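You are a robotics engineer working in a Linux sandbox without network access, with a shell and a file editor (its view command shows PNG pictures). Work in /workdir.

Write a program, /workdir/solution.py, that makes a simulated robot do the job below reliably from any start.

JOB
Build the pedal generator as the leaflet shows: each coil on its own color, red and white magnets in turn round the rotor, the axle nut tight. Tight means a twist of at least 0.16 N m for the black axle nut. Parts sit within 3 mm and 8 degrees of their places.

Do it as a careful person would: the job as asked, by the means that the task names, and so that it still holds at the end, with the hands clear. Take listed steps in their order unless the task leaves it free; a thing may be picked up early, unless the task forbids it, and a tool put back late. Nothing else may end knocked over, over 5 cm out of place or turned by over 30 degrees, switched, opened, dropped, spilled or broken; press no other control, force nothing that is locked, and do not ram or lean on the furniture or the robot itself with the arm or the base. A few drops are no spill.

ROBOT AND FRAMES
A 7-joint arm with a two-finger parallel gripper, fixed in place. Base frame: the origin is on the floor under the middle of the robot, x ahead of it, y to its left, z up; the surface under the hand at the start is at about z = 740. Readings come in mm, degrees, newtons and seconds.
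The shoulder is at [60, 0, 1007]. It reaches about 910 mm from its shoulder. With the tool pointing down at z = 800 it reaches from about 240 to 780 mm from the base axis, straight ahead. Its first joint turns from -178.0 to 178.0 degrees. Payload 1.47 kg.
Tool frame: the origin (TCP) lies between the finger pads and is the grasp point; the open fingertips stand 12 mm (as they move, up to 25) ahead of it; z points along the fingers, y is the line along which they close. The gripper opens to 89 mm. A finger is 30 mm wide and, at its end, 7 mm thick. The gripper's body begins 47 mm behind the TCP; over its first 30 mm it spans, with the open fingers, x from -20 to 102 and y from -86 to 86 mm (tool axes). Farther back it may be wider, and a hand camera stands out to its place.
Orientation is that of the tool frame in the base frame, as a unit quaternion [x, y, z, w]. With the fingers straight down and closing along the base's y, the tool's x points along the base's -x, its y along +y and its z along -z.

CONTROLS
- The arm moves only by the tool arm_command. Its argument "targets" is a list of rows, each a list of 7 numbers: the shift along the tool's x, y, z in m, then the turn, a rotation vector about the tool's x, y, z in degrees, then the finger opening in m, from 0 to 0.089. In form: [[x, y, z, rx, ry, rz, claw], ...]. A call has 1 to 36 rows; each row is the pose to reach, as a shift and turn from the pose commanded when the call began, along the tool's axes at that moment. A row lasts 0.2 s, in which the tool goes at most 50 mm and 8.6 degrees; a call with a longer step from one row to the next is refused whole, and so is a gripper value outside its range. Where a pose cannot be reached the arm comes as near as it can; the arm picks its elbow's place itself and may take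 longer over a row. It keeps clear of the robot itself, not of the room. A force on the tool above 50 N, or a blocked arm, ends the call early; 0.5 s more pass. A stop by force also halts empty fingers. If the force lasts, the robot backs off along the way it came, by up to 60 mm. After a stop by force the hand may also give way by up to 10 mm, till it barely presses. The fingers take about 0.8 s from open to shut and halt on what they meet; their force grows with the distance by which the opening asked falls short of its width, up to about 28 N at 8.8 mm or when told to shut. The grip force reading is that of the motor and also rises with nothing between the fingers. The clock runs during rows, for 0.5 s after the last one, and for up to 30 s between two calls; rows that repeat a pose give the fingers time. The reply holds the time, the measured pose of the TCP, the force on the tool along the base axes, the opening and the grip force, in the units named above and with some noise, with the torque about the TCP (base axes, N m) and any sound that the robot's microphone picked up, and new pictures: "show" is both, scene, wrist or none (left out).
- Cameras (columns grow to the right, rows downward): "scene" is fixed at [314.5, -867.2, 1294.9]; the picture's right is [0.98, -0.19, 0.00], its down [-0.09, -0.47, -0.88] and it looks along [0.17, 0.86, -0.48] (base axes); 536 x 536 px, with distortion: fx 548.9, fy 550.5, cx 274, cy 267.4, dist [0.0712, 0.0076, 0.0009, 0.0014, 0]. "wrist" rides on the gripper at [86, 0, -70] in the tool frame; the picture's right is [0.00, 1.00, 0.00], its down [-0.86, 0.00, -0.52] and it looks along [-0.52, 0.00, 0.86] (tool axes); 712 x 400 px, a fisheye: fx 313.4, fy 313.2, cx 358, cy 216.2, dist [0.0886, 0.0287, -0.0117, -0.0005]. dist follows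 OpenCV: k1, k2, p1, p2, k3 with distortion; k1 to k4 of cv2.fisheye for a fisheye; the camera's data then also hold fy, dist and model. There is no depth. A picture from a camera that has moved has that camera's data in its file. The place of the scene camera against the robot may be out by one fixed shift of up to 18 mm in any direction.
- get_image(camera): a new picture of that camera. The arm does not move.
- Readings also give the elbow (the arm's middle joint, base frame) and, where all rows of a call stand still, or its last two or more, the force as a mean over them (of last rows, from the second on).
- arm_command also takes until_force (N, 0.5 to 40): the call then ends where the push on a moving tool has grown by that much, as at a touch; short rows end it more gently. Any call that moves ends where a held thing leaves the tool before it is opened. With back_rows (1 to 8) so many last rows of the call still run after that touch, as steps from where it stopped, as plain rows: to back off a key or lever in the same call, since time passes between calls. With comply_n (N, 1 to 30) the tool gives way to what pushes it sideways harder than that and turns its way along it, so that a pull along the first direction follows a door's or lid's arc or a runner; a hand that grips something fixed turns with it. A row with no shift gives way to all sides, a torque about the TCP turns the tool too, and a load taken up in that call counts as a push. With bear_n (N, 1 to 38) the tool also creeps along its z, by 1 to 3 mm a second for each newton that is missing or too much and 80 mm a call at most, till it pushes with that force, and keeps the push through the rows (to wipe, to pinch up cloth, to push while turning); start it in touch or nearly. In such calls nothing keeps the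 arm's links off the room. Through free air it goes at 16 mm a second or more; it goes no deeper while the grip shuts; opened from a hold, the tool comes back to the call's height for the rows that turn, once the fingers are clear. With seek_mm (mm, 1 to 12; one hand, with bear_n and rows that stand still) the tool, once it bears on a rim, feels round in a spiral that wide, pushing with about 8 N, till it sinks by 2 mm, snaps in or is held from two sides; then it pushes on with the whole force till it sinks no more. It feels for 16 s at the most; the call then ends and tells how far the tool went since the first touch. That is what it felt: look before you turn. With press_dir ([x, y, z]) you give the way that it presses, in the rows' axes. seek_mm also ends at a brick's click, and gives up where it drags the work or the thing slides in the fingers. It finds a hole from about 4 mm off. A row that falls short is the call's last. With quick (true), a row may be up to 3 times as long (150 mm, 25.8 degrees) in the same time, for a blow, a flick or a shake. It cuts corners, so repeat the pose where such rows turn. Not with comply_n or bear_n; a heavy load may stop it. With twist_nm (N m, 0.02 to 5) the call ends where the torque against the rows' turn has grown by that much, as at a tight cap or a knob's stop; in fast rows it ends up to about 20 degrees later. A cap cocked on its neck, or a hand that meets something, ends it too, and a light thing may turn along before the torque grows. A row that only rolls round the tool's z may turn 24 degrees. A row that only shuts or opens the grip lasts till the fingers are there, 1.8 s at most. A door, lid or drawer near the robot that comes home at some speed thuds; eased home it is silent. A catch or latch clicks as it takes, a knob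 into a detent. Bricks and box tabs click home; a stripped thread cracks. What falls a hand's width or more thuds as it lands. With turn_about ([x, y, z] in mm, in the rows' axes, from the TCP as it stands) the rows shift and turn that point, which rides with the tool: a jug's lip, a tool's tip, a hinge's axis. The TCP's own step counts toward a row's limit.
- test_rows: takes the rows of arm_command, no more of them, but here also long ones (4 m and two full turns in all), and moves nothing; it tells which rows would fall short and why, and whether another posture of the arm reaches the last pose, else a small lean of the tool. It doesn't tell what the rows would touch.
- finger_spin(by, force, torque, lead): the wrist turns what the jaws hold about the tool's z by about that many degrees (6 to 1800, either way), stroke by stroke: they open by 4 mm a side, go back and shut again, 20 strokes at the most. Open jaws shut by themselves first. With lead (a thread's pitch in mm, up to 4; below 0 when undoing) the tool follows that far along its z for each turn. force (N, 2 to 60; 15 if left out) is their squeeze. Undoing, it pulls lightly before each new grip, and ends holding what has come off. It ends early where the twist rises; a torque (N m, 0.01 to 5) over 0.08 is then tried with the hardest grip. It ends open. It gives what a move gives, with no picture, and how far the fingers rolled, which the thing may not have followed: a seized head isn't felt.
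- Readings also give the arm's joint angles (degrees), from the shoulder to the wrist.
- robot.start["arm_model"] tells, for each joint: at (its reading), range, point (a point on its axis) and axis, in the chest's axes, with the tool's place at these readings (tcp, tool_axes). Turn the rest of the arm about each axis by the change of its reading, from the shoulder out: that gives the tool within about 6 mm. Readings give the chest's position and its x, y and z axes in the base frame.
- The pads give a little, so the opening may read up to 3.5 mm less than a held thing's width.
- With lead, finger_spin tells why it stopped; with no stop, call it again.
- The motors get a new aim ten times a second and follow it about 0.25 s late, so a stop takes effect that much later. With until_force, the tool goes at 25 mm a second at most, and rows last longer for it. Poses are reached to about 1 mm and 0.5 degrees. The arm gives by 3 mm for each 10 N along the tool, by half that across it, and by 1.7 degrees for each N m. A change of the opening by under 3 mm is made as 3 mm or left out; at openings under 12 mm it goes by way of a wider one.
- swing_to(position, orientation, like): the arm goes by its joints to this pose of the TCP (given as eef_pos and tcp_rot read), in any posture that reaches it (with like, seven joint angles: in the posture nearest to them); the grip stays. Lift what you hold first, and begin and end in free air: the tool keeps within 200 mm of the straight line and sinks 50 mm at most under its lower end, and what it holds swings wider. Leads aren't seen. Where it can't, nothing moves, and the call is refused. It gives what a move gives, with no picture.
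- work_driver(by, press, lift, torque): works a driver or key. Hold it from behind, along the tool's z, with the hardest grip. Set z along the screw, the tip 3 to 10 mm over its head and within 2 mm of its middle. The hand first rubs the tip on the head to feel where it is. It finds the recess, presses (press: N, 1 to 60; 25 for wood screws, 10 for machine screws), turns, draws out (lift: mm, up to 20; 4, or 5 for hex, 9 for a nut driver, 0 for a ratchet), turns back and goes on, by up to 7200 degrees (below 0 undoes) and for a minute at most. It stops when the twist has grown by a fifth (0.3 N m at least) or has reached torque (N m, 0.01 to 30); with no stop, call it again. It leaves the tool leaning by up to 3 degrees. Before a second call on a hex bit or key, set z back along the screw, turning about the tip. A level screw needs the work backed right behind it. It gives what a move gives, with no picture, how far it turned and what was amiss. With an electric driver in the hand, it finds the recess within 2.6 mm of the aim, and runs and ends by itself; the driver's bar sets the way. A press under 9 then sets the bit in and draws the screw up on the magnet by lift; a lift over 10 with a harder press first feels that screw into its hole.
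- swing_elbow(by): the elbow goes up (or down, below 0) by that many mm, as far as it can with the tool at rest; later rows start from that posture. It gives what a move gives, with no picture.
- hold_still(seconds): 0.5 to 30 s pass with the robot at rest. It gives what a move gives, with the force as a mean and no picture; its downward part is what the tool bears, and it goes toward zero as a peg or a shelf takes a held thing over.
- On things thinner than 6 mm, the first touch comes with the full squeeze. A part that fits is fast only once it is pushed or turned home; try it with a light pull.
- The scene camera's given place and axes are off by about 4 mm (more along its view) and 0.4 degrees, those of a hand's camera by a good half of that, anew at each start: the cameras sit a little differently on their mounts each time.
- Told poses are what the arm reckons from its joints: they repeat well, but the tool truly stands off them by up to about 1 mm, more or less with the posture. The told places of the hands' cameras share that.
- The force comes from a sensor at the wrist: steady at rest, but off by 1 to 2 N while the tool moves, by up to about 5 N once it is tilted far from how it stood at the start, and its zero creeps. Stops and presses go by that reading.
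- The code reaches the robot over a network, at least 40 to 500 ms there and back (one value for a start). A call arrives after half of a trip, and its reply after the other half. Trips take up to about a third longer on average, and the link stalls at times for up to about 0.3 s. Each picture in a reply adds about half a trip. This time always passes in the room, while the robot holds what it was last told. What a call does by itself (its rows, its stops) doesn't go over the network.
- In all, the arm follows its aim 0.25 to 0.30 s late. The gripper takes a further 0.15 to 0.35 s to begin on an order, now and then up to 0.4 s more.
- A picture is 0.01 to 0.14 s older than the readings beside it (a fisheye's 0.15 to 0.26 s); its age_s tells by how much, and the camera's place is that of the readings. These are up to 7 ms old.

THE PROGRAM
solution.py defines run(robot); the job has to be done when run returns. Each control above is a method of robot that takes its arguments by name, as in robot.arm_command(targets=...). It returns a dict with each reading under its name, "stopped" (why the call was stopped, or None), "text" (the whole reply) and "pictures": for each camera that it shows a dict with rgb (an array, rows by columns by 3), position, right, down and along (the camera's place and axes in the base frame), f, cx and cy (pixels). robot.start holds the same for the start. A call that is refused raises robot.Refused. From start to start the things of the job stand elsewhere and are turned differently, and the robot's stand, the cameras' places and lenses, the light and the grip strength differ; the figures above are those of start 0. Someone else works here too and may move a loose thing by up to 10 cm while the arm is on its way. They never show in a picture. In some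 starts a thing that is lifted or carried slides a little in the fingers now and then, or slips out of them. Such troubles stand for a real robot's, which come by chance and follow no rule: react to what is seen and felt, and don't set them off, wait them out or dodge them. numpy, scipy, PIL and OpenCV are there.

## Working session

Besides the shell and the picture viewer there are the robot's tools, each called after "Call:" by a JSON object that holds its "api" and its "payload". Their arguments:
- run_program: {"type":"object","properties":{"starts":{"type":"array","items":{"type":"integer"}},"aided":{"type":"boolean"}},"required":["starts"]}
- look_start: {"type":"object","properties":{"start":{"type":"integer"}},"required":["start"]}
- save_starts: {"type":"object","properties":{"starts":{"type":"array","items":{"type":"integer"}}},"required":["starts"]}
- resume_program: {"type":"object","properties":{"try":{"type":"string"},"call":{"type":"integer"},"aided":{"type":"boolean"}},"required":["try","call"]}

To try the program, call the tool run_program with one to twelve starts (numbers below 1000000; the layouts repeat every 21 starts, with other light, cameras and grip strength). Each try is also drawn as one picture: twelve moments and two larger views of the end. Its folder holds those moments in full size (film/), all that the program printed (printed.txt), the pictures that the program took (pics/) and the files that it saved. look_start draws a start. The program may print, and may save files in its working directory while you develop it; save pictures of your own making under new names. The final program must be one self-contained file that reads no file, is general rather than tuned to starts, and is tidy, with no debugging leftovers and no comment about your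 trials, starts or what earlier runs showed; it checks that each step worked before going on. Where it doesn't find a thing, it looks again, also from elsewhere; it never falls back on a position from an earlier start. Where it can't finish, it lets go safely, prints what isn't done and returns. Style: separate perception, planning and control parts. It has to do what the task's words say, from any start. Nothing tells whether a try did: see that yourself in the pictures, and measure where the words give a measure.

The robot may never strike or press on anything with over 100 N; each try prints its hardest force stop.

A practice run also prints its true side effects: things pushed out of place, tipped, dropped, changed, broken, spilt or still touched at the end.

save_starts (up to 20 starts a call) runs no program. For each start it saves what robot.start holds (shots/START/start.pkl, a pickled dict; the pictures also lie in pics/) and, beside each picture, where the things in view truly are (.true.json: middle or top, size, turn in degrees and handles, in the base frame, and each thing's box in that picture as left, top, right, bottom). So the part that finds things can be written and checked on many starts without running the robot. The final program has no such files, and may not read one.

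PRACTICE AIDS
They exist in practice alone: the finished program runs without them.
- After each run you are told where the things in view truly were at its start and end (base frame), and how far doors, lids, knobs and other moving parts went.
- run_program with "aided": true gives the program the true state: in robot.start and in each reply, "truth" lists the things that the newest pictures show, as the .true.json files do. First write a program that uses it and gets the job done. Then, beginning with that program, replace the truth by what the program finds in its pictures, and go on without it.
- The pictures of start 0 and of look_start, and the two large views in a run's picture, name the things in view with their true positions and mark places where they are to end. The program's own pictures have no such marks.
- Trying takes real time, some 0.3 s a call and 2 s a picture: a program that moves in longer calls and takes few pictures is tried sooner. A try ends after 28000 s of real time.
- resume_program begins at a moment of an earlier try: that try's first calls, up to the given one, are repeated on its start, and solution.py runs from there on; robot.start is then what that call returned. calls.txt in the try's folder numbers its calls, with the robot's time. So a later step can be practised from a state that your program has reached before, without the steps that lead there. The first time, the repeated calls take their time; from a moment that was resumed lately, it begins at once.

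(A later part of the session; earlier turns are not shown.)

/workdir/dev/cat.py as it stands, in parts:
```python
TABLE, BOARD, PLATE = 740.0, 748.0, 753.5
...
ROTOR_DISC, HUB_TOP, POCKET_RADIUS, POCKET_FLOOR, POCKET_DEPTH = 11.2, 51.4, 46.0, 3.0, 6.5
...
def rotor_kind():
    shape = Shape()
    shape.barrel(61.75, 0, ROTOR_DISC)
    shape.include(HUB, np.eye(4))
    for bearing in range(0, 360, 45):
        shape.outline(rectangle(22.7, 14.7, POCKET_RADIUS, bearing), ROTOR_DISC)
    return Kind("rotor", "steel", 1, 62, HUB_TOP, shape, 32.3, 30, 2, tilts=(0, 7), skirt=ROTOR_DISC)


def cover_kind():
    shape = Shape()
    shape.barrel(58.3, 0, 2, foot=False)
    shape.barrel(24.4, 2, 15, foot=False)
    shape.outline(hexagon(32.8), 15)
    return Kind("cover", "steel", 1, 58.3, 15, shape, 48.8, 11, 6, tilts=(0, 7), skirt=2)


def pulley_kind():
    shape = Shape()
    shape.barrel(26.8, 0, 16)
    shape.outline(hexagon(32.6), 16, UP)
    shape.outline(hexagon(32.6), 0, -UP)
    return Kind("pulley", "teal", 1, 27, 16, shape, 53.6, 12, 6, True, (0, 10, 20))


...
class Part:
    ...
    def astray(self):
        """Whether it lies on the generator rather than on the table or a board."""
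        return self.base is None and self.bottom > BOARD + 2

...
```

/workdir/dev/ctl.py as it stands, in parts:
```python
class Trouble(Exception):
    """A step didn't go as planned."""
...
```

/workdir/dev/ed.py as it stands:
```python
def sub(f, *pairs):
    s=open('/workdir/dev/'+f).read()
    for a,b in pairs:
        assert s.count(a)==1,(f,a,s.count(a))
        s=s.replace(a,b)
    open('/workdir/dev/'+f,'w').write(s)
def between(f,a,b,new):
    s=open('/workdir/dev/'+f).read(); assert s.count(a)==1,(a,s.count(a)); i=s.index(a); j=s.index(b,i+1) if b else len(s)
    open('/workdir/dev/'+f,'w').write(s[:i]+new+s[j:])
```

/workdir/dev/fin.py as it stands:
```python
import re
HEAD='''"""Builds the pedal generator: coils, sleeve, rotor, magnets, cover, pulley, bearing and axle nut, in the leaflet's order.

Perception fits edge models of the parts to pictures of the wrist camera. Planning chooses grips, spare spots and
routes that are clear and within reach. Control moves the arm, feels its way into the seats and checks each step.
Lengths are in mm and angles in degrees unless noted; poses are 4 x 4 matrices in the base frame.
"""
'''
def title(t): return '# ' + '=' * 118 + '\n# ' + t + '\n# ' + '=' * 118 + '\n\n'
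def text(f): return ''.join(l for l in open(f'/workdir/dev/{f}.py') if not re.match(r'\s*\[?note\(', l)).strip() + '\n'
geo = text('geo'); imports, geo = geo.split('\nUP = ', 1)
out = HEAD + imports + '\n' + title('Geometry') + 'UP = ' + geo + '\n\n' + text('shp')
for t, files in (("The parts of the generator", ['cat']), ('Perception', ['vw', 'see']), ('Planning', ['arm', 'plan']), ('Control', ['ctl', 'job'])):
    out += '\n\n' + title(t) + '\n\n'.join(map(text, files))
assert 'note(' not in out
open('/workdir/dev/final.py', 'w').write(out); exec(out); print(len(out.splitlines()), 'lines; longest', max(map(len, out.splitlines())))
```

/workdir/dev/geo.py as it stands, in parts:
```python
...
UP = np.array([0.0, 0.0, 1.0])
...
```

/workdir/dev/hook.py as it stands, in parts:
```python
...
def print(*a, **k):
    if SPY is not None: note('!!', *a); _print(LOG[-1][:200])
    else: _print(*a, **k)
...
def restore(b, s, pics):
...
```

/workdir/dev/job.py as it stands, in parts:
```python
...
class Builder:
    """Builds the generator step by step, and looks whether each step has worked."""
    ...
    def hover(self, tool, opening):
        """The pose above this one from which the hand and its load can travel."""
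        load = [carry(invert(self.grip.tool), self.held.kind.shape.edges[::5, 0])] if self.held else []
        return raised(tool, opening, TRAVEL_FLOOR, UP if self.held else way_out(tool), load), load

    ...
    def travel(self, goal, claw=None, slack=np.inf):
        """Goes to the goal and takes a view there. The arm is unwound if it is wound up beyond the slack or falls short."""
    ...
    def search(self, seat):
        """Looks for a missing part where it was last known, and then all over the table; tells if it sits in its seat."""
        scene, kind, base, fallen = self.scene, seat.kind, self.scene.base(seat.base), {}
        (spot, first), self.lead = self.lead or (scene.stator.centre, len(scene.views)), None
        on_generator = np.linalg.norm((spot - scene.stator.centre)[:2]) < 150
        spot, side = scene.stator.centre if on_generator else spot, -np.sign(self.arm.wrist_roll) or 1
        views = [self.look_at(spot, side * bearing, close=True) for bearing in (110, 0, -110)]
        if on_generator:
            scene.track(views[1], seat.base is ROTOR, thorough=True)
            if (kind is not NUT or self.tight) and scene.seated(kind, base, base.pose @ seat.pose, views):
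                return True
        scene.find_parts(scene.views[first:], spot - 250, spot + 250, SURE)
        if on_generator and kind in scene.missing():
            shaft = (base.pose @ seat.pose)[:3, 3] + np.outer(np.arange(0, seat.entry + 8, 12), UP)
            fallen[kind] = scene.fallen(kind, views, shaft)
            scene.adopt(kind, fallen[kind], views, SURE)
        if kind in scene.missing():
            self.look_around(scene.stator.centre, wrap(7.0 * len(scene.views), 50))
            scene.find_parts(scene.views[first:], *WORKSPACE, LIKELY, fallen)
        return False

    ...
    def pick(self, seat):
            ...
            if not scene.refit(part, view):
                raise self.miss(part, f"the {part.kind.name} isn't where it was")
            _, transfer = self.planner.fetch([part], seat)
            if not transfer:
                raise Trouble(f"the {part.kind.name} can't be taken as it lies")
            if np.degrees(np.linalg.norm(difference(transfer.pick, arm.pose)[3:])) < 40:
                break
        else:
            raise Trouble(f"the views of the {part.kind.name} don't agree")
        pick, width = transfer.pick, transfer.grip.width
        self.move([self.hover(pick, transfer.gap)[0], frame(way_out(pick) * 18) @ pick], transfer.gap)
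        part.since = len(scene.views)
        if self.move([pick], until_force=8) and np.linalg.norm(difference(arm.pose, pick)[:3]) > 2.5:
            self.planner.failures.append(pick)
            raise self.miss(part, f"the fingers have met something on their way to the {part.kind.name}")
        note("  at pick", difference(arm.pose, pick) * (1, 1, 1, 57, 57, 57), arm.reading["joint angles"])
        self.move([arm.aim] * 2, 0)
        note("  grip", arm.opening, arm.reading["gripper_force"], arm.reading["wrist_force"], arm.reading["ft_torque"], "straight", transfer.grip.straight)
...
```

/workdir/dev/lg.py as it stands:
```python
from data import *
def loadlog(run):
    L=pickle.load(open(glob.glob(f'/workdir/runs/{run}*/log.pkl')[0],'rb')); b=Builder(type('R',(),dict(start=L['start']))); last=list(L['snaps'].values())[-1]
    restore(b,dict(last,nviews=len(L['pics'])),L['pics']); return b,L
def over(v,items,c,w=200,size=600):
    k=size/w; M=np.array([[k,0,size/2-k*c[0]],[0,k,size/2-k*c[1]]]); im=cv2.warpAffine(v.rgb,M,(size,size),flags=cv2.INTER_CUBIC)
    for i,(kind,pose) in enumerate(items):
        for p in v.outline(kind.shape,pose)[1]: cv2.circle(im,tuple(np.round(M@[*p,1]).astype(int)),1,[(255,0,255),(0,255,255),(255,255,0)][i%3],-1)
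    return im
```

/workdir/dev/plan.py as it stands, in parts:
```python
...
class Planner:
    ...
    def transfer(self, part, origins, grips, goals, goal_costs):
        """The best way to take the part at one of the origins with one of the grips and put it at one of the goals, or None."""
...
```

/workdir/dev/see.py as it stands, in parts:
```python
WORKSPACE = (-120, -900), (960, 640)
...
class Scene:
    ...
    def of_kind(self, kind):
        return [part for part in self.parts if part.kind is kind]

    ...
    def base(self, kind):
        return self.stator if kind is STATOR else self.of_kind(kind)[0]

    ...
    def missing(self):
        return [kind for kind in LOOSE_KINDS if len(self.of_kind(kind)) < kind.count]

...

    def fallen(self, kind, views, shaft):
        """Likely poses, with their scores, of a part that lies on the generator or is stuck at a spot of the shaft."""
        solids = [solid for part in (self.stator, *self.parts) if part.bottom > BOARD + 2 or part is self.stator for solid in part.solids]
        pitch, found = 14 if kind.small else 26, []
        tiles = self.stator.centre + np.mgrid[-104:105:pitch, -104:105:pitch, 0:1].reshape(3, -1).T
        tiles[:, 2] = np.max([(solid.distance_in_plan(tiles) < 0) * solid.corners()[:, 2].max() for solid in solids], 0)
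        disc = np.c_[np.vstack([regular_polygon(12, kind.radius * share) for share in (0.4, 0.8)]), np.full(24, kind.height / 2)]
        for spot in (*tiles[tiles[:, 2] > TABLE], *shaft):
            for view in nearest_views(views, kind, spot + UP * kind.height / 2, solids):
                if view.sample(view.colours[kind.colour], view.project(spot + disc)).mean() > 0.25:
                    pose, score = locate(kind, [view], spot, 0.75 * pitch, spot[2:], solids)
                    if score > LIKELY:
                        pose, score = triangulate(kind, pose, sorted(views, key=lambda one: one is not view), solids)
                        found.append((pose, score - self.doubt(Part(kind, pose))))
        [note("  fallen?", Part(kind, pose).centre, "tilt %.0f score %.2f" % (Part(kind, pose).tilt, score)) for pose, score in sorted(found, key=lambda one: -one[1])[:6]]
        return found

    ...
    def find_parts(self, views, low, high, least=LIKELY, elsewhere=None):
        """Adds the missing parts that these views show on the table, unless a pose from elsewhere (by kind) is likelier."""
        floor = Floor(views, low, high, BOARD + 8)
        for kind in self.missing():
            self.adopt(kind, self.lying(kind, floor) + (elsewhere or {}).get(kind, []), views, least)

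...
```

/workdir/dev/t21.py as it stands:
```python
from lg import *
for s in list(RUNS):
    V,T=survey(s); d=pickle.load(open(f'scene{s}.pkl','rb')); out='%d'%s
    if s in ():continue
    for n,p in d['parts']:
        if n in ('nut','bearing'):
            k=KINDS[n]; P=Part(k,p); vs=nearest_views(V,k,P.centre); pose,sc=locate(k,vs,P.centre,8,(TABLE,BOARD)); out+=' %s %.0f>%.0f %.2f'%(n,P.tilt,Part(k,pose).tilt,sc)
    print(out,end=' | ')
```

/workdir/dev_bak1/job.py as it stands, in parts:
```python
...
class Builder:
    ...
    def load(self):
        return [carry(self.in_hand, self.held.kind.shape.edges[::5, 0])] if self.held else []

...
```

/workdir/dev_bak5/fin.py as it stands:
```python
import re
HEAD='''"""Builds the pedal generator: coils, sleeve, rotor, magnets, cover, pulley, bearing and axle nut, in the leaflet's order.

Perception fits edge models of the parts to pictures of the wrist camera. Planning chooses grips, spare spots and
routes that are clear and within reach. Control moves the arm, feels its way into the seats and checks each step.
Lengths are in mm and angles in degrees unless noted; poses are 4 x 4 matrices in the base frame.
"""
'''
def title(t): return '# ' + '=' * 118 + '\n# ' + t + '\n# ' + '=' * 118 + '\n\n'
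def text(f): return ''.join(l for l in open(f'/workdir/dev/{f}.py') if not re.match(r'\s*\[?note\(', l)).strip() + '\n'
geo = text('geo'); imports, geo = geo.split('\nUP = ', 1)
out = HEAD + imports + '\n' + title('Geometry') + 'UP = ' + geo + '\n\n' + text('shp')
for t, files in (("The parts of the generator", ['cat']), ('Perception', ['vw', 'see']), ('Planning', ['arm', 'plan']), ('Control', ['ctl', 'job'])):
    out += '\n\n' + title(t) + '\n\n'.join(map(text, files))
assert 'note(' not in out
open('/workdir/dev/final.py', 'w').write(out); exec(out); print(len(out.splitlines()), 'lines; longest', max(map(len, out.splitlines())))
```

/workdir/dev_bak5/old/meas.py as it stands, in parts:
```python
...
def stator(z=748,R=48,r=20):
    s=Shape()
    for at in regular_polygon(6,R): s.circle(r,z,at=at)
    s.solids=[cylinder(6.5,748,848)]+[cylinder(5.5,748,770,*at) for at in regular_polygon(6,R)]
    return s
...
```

View /tmp/a.png

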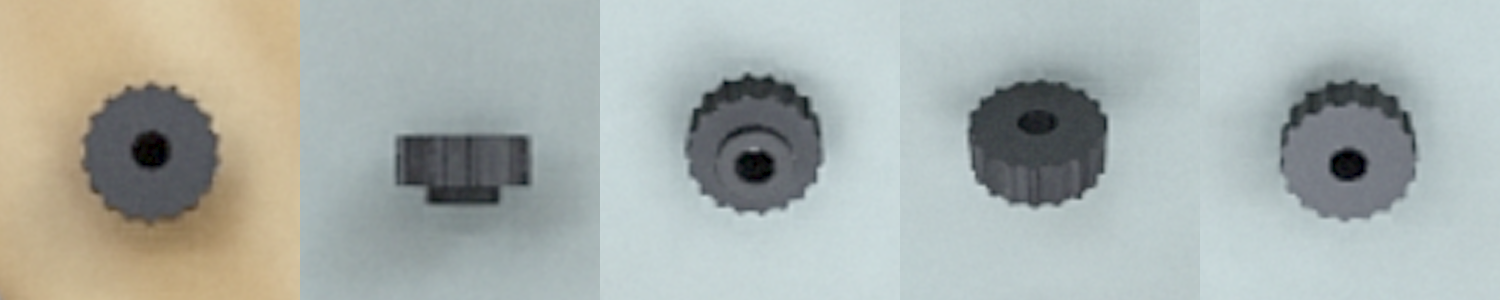

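```bash
cd /workdir/dev; cat > t23.py <<'E'
from lg import *
# survey regression on the logged full runs
for run in sys.argv[1:]:
    L=pickle.load(open('log37.pkl' if run=='037' else glob.glob(f'/workdir/runs/{run}*/log.pkl')[0],'rb')); s=list(L['snaps'].values())[0]
    b=Builder(type('R',(),dict(start=L['start']))); restore(b,s,L['pics']); sc=b.scene; old=sc.parts; sc.parts=[]; t0=time.time()
    sc.find_parts(sc.views[-9:],*WORKSPACE); out=''
    for p in old:
        q=min(sc.of_kind(p.kind),key=lambda q:np.linalg.norm(q.centre-p.centre),default=None)
        if q is None: out+=' MISSING '+p.kind.name
        elif np.linalg.norm(q.centre-p.centre)>1 or abs(q.tilt-p.tilt)>3: out+=' %s %s t%.0f>%.0f'%(p.kind.name,q.centre-p.centre,p.tilt,q.tilt)
    print(run,'%.0fs'%(time.time()-t0),out,flush=True)
E
python3 - <<'E'
exec(open('ed.py').read())
sub('cat.py',('tilts=(0, 7), skirt=ROTOR_DISC','tilts=(0, 7, 14), skirt=ROTOR_DISC'),('tilts=(0, 7), skirt=2','tilts=(0, 7, 14, 20), skirt=2'),('(0, 10, 20))','(0, 10, 20, 32))'))
sub('see.py',('''    def fallen(self, kind, views, shaft):
        """Likely poses, with their scores, of a part that lies on the generator or is stuck at a spot of the shaft."""
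        solids = [solid for part in (self.stator, *self.parts) if part.bottom > BOARD + 2 or part is self.stator for solid in part.solids]
''','''    def fallen(self, kind, views, near, shaft):
        """Likely poses, with their scores, of a part that lies on another near this point, or is stuck at a spot of the shaft."""
        solids = [solid for part in (self.stator, *self.parts) if part.bottom > BOARD + 2 or not part.kind.small for solid in part.solids]
'''),
('tiles = self.stator.centre + np.mgrid[-104:105:pitch, -104:105:pitch, 0:1]','tiles = near + np.mgrid[-146:147:pitch, -146:147:pitch, 0:1]'))
sub('cat.py',('"""Whether it lies on the generator rather than on the table or a board."""','"""Whether it lies on another part rather than on the table or a board."""'))
sub('job.py',('''        if on_generator and kind in scene.missing():
            shaft = (base.pose @ seat.pose)[:3, 3] + np.outer(np.arange(0, seat.entry + 8, 12), UP)
            fallen[kind] = scene.fallen(kind, views, shaft)
''','''        if kind in scene.missing():
            shaft = (base.pose @ seat.pose)[:3, 3] + np.outer(np.arange(0, seat.entry + 8, 12), UP)
            fallen[kind] = scene.fallen(kind, views, spot, shaft if on_generator else ())
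'''),
('''            raise Trouble(f"the views of the {part.kind.name} don't agree")
''','''            self.travel(self.hover(transfer.pick, transfer.gap)[0])
'''))
E
(python3 t23.py 030 031 035 > /tmp/o1 2>&1 & python3 t23.py 036 037 038 > /tmp/o2 2>&1; wait); cat /tmp/o1 /tmp/o2
sed -i "s/if n in ('nut','bearing')/if n in ('rotor','cover','pulley')/; s/P.centre,8,/P.centre,14,/" t21.py; python3 t21.py | tr '|' '\n'
```

```text
030 18s 
031 17s 
035 15s 
036 19s 
037 15s 
038 14s  nut [-0.  -0.  -4.4] t180>0
12 rotor 0>0 0.68 cover 0>0 0.60 pulley 0>0 0.72 
 7 rotor 0>0 0.70 cover 5>6 0.42 pulley 0>0 0.75 
 22 rotor 0>0 0.65 cover 0>0 0.57 pulley 17>17 0.48 
 23 rotor 0>0 0.62 cover 0>0 0.54 pulley 10>10 0.64 
 24 rotor 0>0 0.58 cover 0>0 0.54 pulley 0>0 0.69 
 25 rotor 0>0 0.29 cover 0>3 0.25 pulley 16>16 0.60 
 26 rotor 0>0 0.60 cover 6>8 0.30 pulley 0>2 0.49 
 27 rotor 0>0 0.49 cover 0>0 0.27 pulley 0>0 0.74 
 29 rotor 0>0 0.55 cover 0>0 0.48 pulley 0>0 0.45 
 30 rotor 0>0 0.60 cover 0>0 0.53 pulley 0>0 0.69 
 31 rotor 6>6 0.58 cover 0>0 0.50 pulley 0>0 0.64 
 32 rotor 6>6 0.63 cover 0>0 0.60 pulley 0>0 0.72 
 
```

```bash
cd /workdir/dev; python3 fin.py; wc -l final.py; cp final.py ../solution.py; sed -n 1,420p final.py
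```

```text
1926 lines; longest 147
1926 final.py
"""Builds the pedal generator: coils, sleeve, rotor, magnets, cover, pulley, bearing and axle nut, in the leaflet's order.

Perception fits edge models of the parts to pictures of the wrist camera. Planning chooses grips, spare spots and
routes that are clear and within reach. Control moves the arm, feels its way into the seats and checks each step.
Lengths are in mm and angles in degrees unless noted; poses are 4 x 4 matrices in the base frame.
"""
from contextlib import suppress
from dataclasses import dataclass, replace
from functools import cache, cached_property
from itertools import product

import cv2
import numpy as np
from scipy.linalg import block_diag
from scipy.optimize import least_squares
from scipy.spatial import ConvexHull
from scipy.spatial.transform import Rotation

# ======================================================================================================================
# Geometry
# ======================================================================================================================

UP = np.array([0.0, 0.0, 1.0])


def frame(origin=(0, 0, 0), axes=None):
    """A rigid pose as a 4 x 4 matrix."""
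    pose = np.eye(4)
    pose[:3, 3] = origin
    if axes is not None:
        pose[:3, :3] = axes
    return pose


def turn(axis, degrees):
    """A pure rotation about 'x', 'y', 'z' or a unit vector."""
    axis = np.eye(3)["xyz".index(axis)] if isinstance(axis, str) else np.asarray(axis)
    return frame(axes=cv2.Rodrigues(axis * np.radians(degrees))[0])


def shift(x=0.0, y=0.0, z=0.0):
    return frame((x, y, z))


def invert(pose):
    return frame(-pose[:3, :3].T @ pose[:3, 3], pose[:3, :3].T)


def carry(pose, points):
    return np.asarray(points) @ pose[:3, :3].T + pose[:3, 3]


def unit(v):
    return v / (np.linalg.norm(v, axis=-1, keepdims=True) + 1e-12)


def nudge(pose, step):
    """The pose shifted by step[:3] and turned about its own origin by step[3:] (radians)."""
    return frame(pose[:3, 3] + step[:3], cv2.Rodrigues(np.asarray(step[3:], float))[0] @ pose[:3, :3])


def difference(pose, other):
    """The step that nudges `other` onto `pose`."""
    return np.r_[pose[:3, 3] - other[:3, 3], Rotation.from_matrix(pose[:3, :3] @ other[:3, :3].T).as_rotvec()]


def angle_between(a, b):
    return np.degrees(np.arccos(np.clip(unit(a) @ unit(b), -1, 1)))


def azimuth(v):
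    return np.degrees(np.arctan2(v[1], v[0]))


def wrap(degrees, period=360):
    return (degrees + period / 2) % period - period / 2


def spun_towards(pose, other, symmetry=0):
    """The pose, turned about its z as near to the other as steps of 1/symmetry of a turn allow (0: any turn)."""
    twist = azimuth((invert(pose) @ other)[:, 0])
    return pose @ turn("z", twist - wrap(twist, 360 / symmetry) if symmetry else twist)


class Solid:
    """A box, or a cylinder along its z, given by its pose and half sizes."""

    def __init__(self, pose, half, round_=False):
        self.pose, self.half, self.round = pose, np.asarray(half, float), round_

    def moved(self, pose):
        return Solid(pose @ self.pose, self.half, self.round)

    def grown(self, margin):
        return Solid(self.pose, self.half + margin, self.round)

    def local(self, points):
        return (points - self.pose[:3, 3]) @ self.pose[:3, :3]

    def corners(self):
        return carry(self.pose, (np.array(list(np.ndindex(2, 2, 2))) * 2 - 1) * self.half)

    def surface(self, spacing):
        """Points spread over its faces."""
        counts = np.int32(np.ceil(2 * self.half / spacing)) + 1
        grid = np.stack(np.meshgrid(*[np.linspace(-1, 1, count) for count in counts]), -1).reshape(-1, 3)
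        grid = grid[np.abs(grid).max(1) > 0.999]
        if self.round:
            grid[:, :2] = unit(grid[:, :2]) * np.abs(grid[:, :2]).max(1, keepdims=True)
        return carry(self.pose, grid * self.half)

    def distance(self, points):
        q = np.abs(self.local(points))
        if self.round:
            q = np.stack([np.hypot(q[..., 0], q[..., 1]), q[..., 2]], -1) - self.half[1:]
        else:
            q = q - self.half
        return np.linalg.norm(np.maximum(q, 0), axis=-1) + np.minimum(q.max(-1), 0)

    def distance_in_plan(self, points):
        """The distance from an upright solid, whatever the points' height."""
        return Solid(self.pose, (*self.half[:2], 2000), self.round).distance(points)

    def hides(self, points, eye, margin):
        """Which of the points this solid, grown by the margin, hides from the eye."""
        start = self.local(points)
        way = self.local(eye) - start + 1e-9
        half = np.maximum(self.half + margin, 0.01)
        a, b = (-half - start) / way, (half - start) / way
        enter, leave = np.minimum(a, b).max(-1), np.maximum(a, b).min(-1)
        if self.round:
            square = (way[..., :2] ** 2).sum(-1)
            middle = -(start[..., :2] * way[..., :2]).sum(-1) / square
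            root = np.sqrt(np.maximum(middle ** 2 - ((start[..., :2] ** 2).sum(-1) - half[0] ** 2) / square, 0))
            enter, leave = np.maximum(enter, middle - root), np.minimum(leave, middle + root)
        return np.maximum(enter, 0) < np.minimum(leave, 1)


def box(low, high):
    low, high = np.array(low, float), np.array(high, float)
    return Solid(frame((low + high) / 2), np.abs(high - low) / 2)


def cylinder(radius, z0, z1, x=0.0, y=0.0):
    return Solid(shift(x, y, (z0 + z1) / 2), (radius, radius, abs(z1 - z0) / 2), True)


def regular_polygon(corners, radius, phase=0.0):
    angles = np.radians(phase) + np.arange(corners) * 2 * np.pi / corners
    return radius * np.stack([np.cos(angles), np.sin(angles)], 1)


def hexagon(across_flats):
    """A hexagon with corners on the x axis and flats facing along y."""
    return regular_polygon(6, across_flats / np.sqrt(3))


def rectangle(length, width, x=0.0, bearing=0.0):
    corners = np.array([[1, 1], [-1, 1], [-1, -1], [1, -1]]) * (length / 2, width / 2) + (x, 0)
    return corners @ turn("z", bearing)[:2, :2].T


class Shape:
    """A thing's solids, and its edges as samples: point, tangent and the normals of the two faces that meet there."""

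    def __init__(self, spacing=2.5):
        self.spacing, self.solids = spacing, []
        self.edges, self.smooth = np.zeros((0, 4, 3)), np.zeros(0, bool)

    def add_edges(self, *columns, smooth=False):
        edges = np.stack(np.broadcast_arrays(*columns), 1)
        self.edges, self.smooth = np.vstack([self.edges, edges]), np.r_[self.smooth, [smooth] * len(edges)]

    def circle(self, radius, z, face=UP, rim=False, at=(0, 0)):
        """A circle on a flat face, or (rim) between that face and a barrel."""
        count = int(np.clip(2 * np.pi * radius / self.spacing, 16, 72))
        out = np.c_[regular_polygon(count, 1), np.zeros(count)]
        self.add_edges(out * radius + (*at, z), np.cross(UP, out), face, out if rim else face)

    def line(self, start, end, face, other, smooth=False):
        count = max(3, int(np.linalg.norm(end - start) / self.spacing))
        along = np.linspace(0, 1, count + 2)[1:-1, None]
        self.add_edges(start + along * (end - start), unit(end - start), face, other, smooth=smooth)

    def outline(self, corners, z, face=UP, rim=False):
        corners = np.c_[corners, np.full(len(corners), z)]
        for start, end in zip(corners, np.roll(corners, -1, 0)):
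            self.line(start, end, face, unit(np.cross(end - start, UP)) if rim else face)

    def walls(self, corners, z0, z1, smooth=False):
        flat = np.c_[corners, np.zeros(len(corners))]
        sides = unit(np.cross(np.roll(flat, -1, 0) - flat, UP))
        for corner, side, other in zip(flat, sides, np.roll(sides, 1, 0)):
            self.line(corner + z0 * UP, corner + z1 * UP, side, other, smooth)

    def band(self, radius, z):
        """A line round a barrel; its short normals make it count only where it is seen squarely."""
        out = np.c_[regular_polygon(18, 1), np.zeros(18)]
        self.add_edges(out * radius + (0, 0, z), np.cross(UP, out), 0.3 * out, 0.3 * out)

    def barrel(self, radius, z0, z1, foot=True, waist=0.0):
        self.solids.append(cylinder(radius, z0, z1))
        self.circle(radius, z1, UP, True)
        if foot:
            self.circle(radius, z0, -UP, True)
        if z1 - z0 > 5:
            self.walls(regular_polygon(40, radius - waist), z0, z1, smooth=True)

    def include(self, other, pose):
        """Adds another shape at this pose."""
        edges = other.edges @ pose[:3, :3].T
        edges[:, 0] += pose[:3, 3]
        self.edges, self.smooth = np.vstack([self.edges, edges]), np.r_[self.smooth, other.smooth]
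        self.solids += [solid.moved(pose) for solid in other.solids]

    def facing(self, eyes):
        """Which edge samples are turned to each eye (in the shape's frame); smooth walls count where they graze."""
        sight = unit(eyes[..., None, :] - self.edges[:, 0])
        one, other = (sight * self.edges[:, 2]).sum(-1), (sight * self.edges[:, 3]).sum(-1)
        grazed = (one * other < 0) & (np.abs(sight[..., 2]) < 0.95)
        return np.where(self.smooth, grazed, np.maximum(one, other) > 0.17)

    def visible(self, eye):
        points, tangents = self.edges[self.facing(eye), :2].transpose(1, 0, 2)
        if len(self.solids) > 1:
            seen = ~np.any([solid.hides(points, eye, -0.5) for solid in self.solids], 0)
            points, tangents = points[seen], tangents[seen]
        return points, tangents


# ======================================================================================================================
# The parts of the generator
# ======================================================================================================================

TABLE, BOARD, PLATE = 740.0, 748.0, 753.5
POSTS = regular_polygon(6, 46.0)
POST_HEIGHT, AXLE_TOP, NUT_COLLAR = 18.8, 107.6, 4.4
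ROTOR_DISC, HUB_TOP, POCKET_RADIUS, POCKET_FLOOR, POCKET_DEPTH = 11.2, 51.4, 46.0, 3.0, 6.5


@dataclass(eq=False)
class Kind:
    """A kind of thing. Its frame is at the middle of its underside."""
    name: str
    colour: str
    count: int
    radius: float
    height: float
    shape: Shape
    width: float            # between the fingers
    bite: float             # how far below its top the fingertips go
    symmetry: int = 0       # how many turns about its axis look alike; 0 for a round thing
    reversible: bool = False
    tilts: tuple = tuple(range(0, 91, 15))     # the tilts at which it is looked for
    skirt: float = 0.0      # the height of a wide foot below where it is gripped

    @property
    def small(self):
        return self.radius < 20

    def inwards(self, points):
        """Edge points drawn in a little, to where the thing's own colour shows."""
        middle = np.array([0, 0, self.height / 2 if self.small else points[:, 2].min()])
        return middle + (points - middle) * (0.75 if self.small else 0.88)


def ring_kind(name, colour, count, radius, height, hole, bite, waist=0.0, bands=()):
    shape = Shape()
    shape.barrel(radius, 0, height, waist=waist)
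    for z in bands:
        shape.band(radius - waist, z)
    shape.circle(hole, height, UP)
    shape.circle(hole, 0, -UP)
    tilts = tuple(range(0, 91, 15)) if height > radius else (0, 15, 30, 45, 90)
    return Kind(name, colour, count, radius, height, shape, 2 * radius, bite, 0, True, tilts)


def magnet_kind(colour):
    shape, corners = Shape(), rectangle(21.6, 13.6)
    shape.outline(corners, 17, UP, True)
    shape.outline(corners, 0, -UP, True)
    shape.walls(corners, 0, 17)
    shape.solids = [box((-11, -7, 0), (11, 7, 17))]
    return Kind(colour + " magnet", colour, 4, 11, 17, shape, 14, 7.3, 2)


def nut_kind():
    shape = Shape()
    shape.barrel(14.6, NUT_COLLAR, 14.9)
    shape.circle(4.1, 14.9)
    shape.solids.append(cylinder(7.8, 0, NUT_COLLAR))
    shape.circle(7.8, 0, -UP)
    shape.circle(4.1, 0, -UP)
    return Kind("nut", "black", 1, 14.6, 14.9, shape, 29.3, 10, tilts=(0, 15, 30, 45, 70, 90, 110, 145, 160, 180))


def stator_kind():
    shape, top = Shape(4), PLATE - TABLE
    shape.outline(rectangle(145.4, 145.4), top)
    shape.solids = [box((-75, -75, 0), (75, 75, top)), cylinder(6, 0, AXLE_TOP)]
    for post in POSTS:
        shape.circle(19.6, top, at=post)
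        shape.solids.append(cylinder(5, 0, top + POST_HEIGHT, *post))
    return Kind("stator", "plate", 1, 75, top, shape, 0, 0, 2, tilts=(0,))


def hub_shape():
    shape = Shape()
    shape.outline(hexagon(32.3), HUB_TOP, UP, True)
    shape.walls(hexagon(32.3), ROTOR_DISC, HUB_TOP)
    shape.circle(6, HUB_TOP)
    shape.solids.append(cylinder(17, 0, HUB_TOP))
    return shape


def rotor_kind():
    shape = Shape()
    shape.barrel(61.75, 0, ROTOR_DISC)
    shape.include(HUB, np.eye(4))
    for bearing in range(0, 360, 45):
        shape.outline(rectangle(22.7, 14.7, POCKET_RADIUS, bearing), ROTOR_DISC)
    return Kind("rotor", "steel", 1, 62, HUB_TOP, shape, 32.3, 30, 2, tilts=(0, 7, 14), skirt=ROTOR_DISC)


def cover_kind():
    shape = Shape()
    shape.barrel(58.3, 0, 2, foot=False)
    shape.barrel(24.4, 2, 15, foot=False)
    shape.outline(hexagon(32.8), 15)
    return Kind("cover", "steel", 1, 58.3, 15, shape, 48.8, 11, 6, tilts=(0, 7, 14, 20), skirt=2)


def pulley_kind():
    shape = Shape()
    shape.barrel(26.8, 0, 16)
    shape.outline(hexagon(32.6), 16, UP)
    shape.outline(hexagon(32.6), 0, -UP)
    return Kind("pulley", "teal", 1, 27, 16, shape, 53.6, 12, 6, True, (0, 10, 20, 32))


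HUB = hub_shape()
STATOR, ROTOR, COVER, PULLEY = stator_kind(), rotor_kind(), cover_kind(), pulley_kind()
COILS = {colour: ring_kind(colour + " coil", colour, 2, 15, 20, 5.5, 14, 0.7, (6.2, 13.8)) for colour in ("blue", "green", "yellow")}
RED_MAGNET, WHITE_MAGNET = magnet_kind("red"), magnet_kind("white")
SLEEVE = ring_kind("sleeve", "brass", 1, 11, 21.7, 6.2, 10)
BEARING = ring_kind("bearing", "steel", 1, 12.6, 9, 6.3, 7)
NUT = nut_kind()
MAGNETS = RED_MAGNET, WHITE_MAGNET
LOOSE_KINDS = ROTOR, COVER, PULLEY, *COILS.values(), RED_MAGNET, NUT, SLEEVE, WHITE_MAGNET, BEARING


def lowest(kind, pose):
    return pose[2, 3] if kind is STATOR else carry(pose, kind.shape.edges[:, 0])[:, 2].min()


@dataclass(eq=False)
class Part:
    kind: Kind
    pose: np.ndarray
    since: int = 0          # the first view that shows it where it is now
    base: "Part" = None     # the stator or the rotor, once it is fitted to it

    @property
    def centre(self):
        return carry(self.pose, (0, 0, self.kind.height / 2))

    @property
    def bottom(self):
        return lowest(self.kind, self.pose)

    @property
    def astray(self):
        """Whether it lies on another part rather than on the table or a board."""
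        return self.base is None and self.bottom > BOARD + 2

    @property
    def tilt(self):
        return angle_between(self.pose[:3, 2], UP)

    @property
    def flat(self):
        """Whether it rests level, on a face or on its side."""
        rise = np.abs(self.pose[2, :3])
        return rise.max() > 0.9995 or (not self.kind.symmetry and rise[2] < 0.02)

    @property
    def solids(self):
        return [solid.moved(self.pose) for solid in self.kind.shape.solids]


# ======================================================================================================================
# Perception
# ======================================================================================================================

CAMERA_SEAT = np.array([85.7, 0.0, -70.3])
TABLE_COLOUR = np.array([0.56, 0.61, 0.59])
# Middle and spread of the hue, range of the saturation, and least brightness.
HUES = {"red": (0, 12, 0.5, 2, 0.15), "blue": (222, 16, 0.45, 2, 0.2), "green": (128, 22, 0.4, 2, 0.2),
        "yellow": (50, 9, 0.62, 2, 0.35), "teal": (182, 14, 0.45, 2, 0.15), "brass": (40, 18, 0.58, 2, 0.15),
        "wood": (36, 10, 0.25, 0.58, 0.35)}


def fingertip(opening):
    """How far the fingertips stand ahead of the TCP; the fingers swing on links of 55 mm."""
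    return np.sqrt(55.0 ** 2 - (opening / 2 - 9.0) ** 2) - 30.0


def finger_solids(opening):
    tip, inner, solids = fingertip(opening), opening / 2, []
    for side in (-1, 1):
        solids += [box((-15.5, side * inner, tip - 16), (15.5, side * (inner + 7), tip)),
                   box((-15.5, side * inner, tip - 62), (15.5, side * (inner + 13), tip - 15)),
                   box((-16, side * inner, tip - 85), (16, side * (inner + 22), tip - 40)),
                   box((-8, side * inner, tip - 100), (8, side * (inner + 42), tip - 52))]
    return solids


class View:
    """One picture of the wrist camera, with the lens model and the hand that stands in its way."""
```

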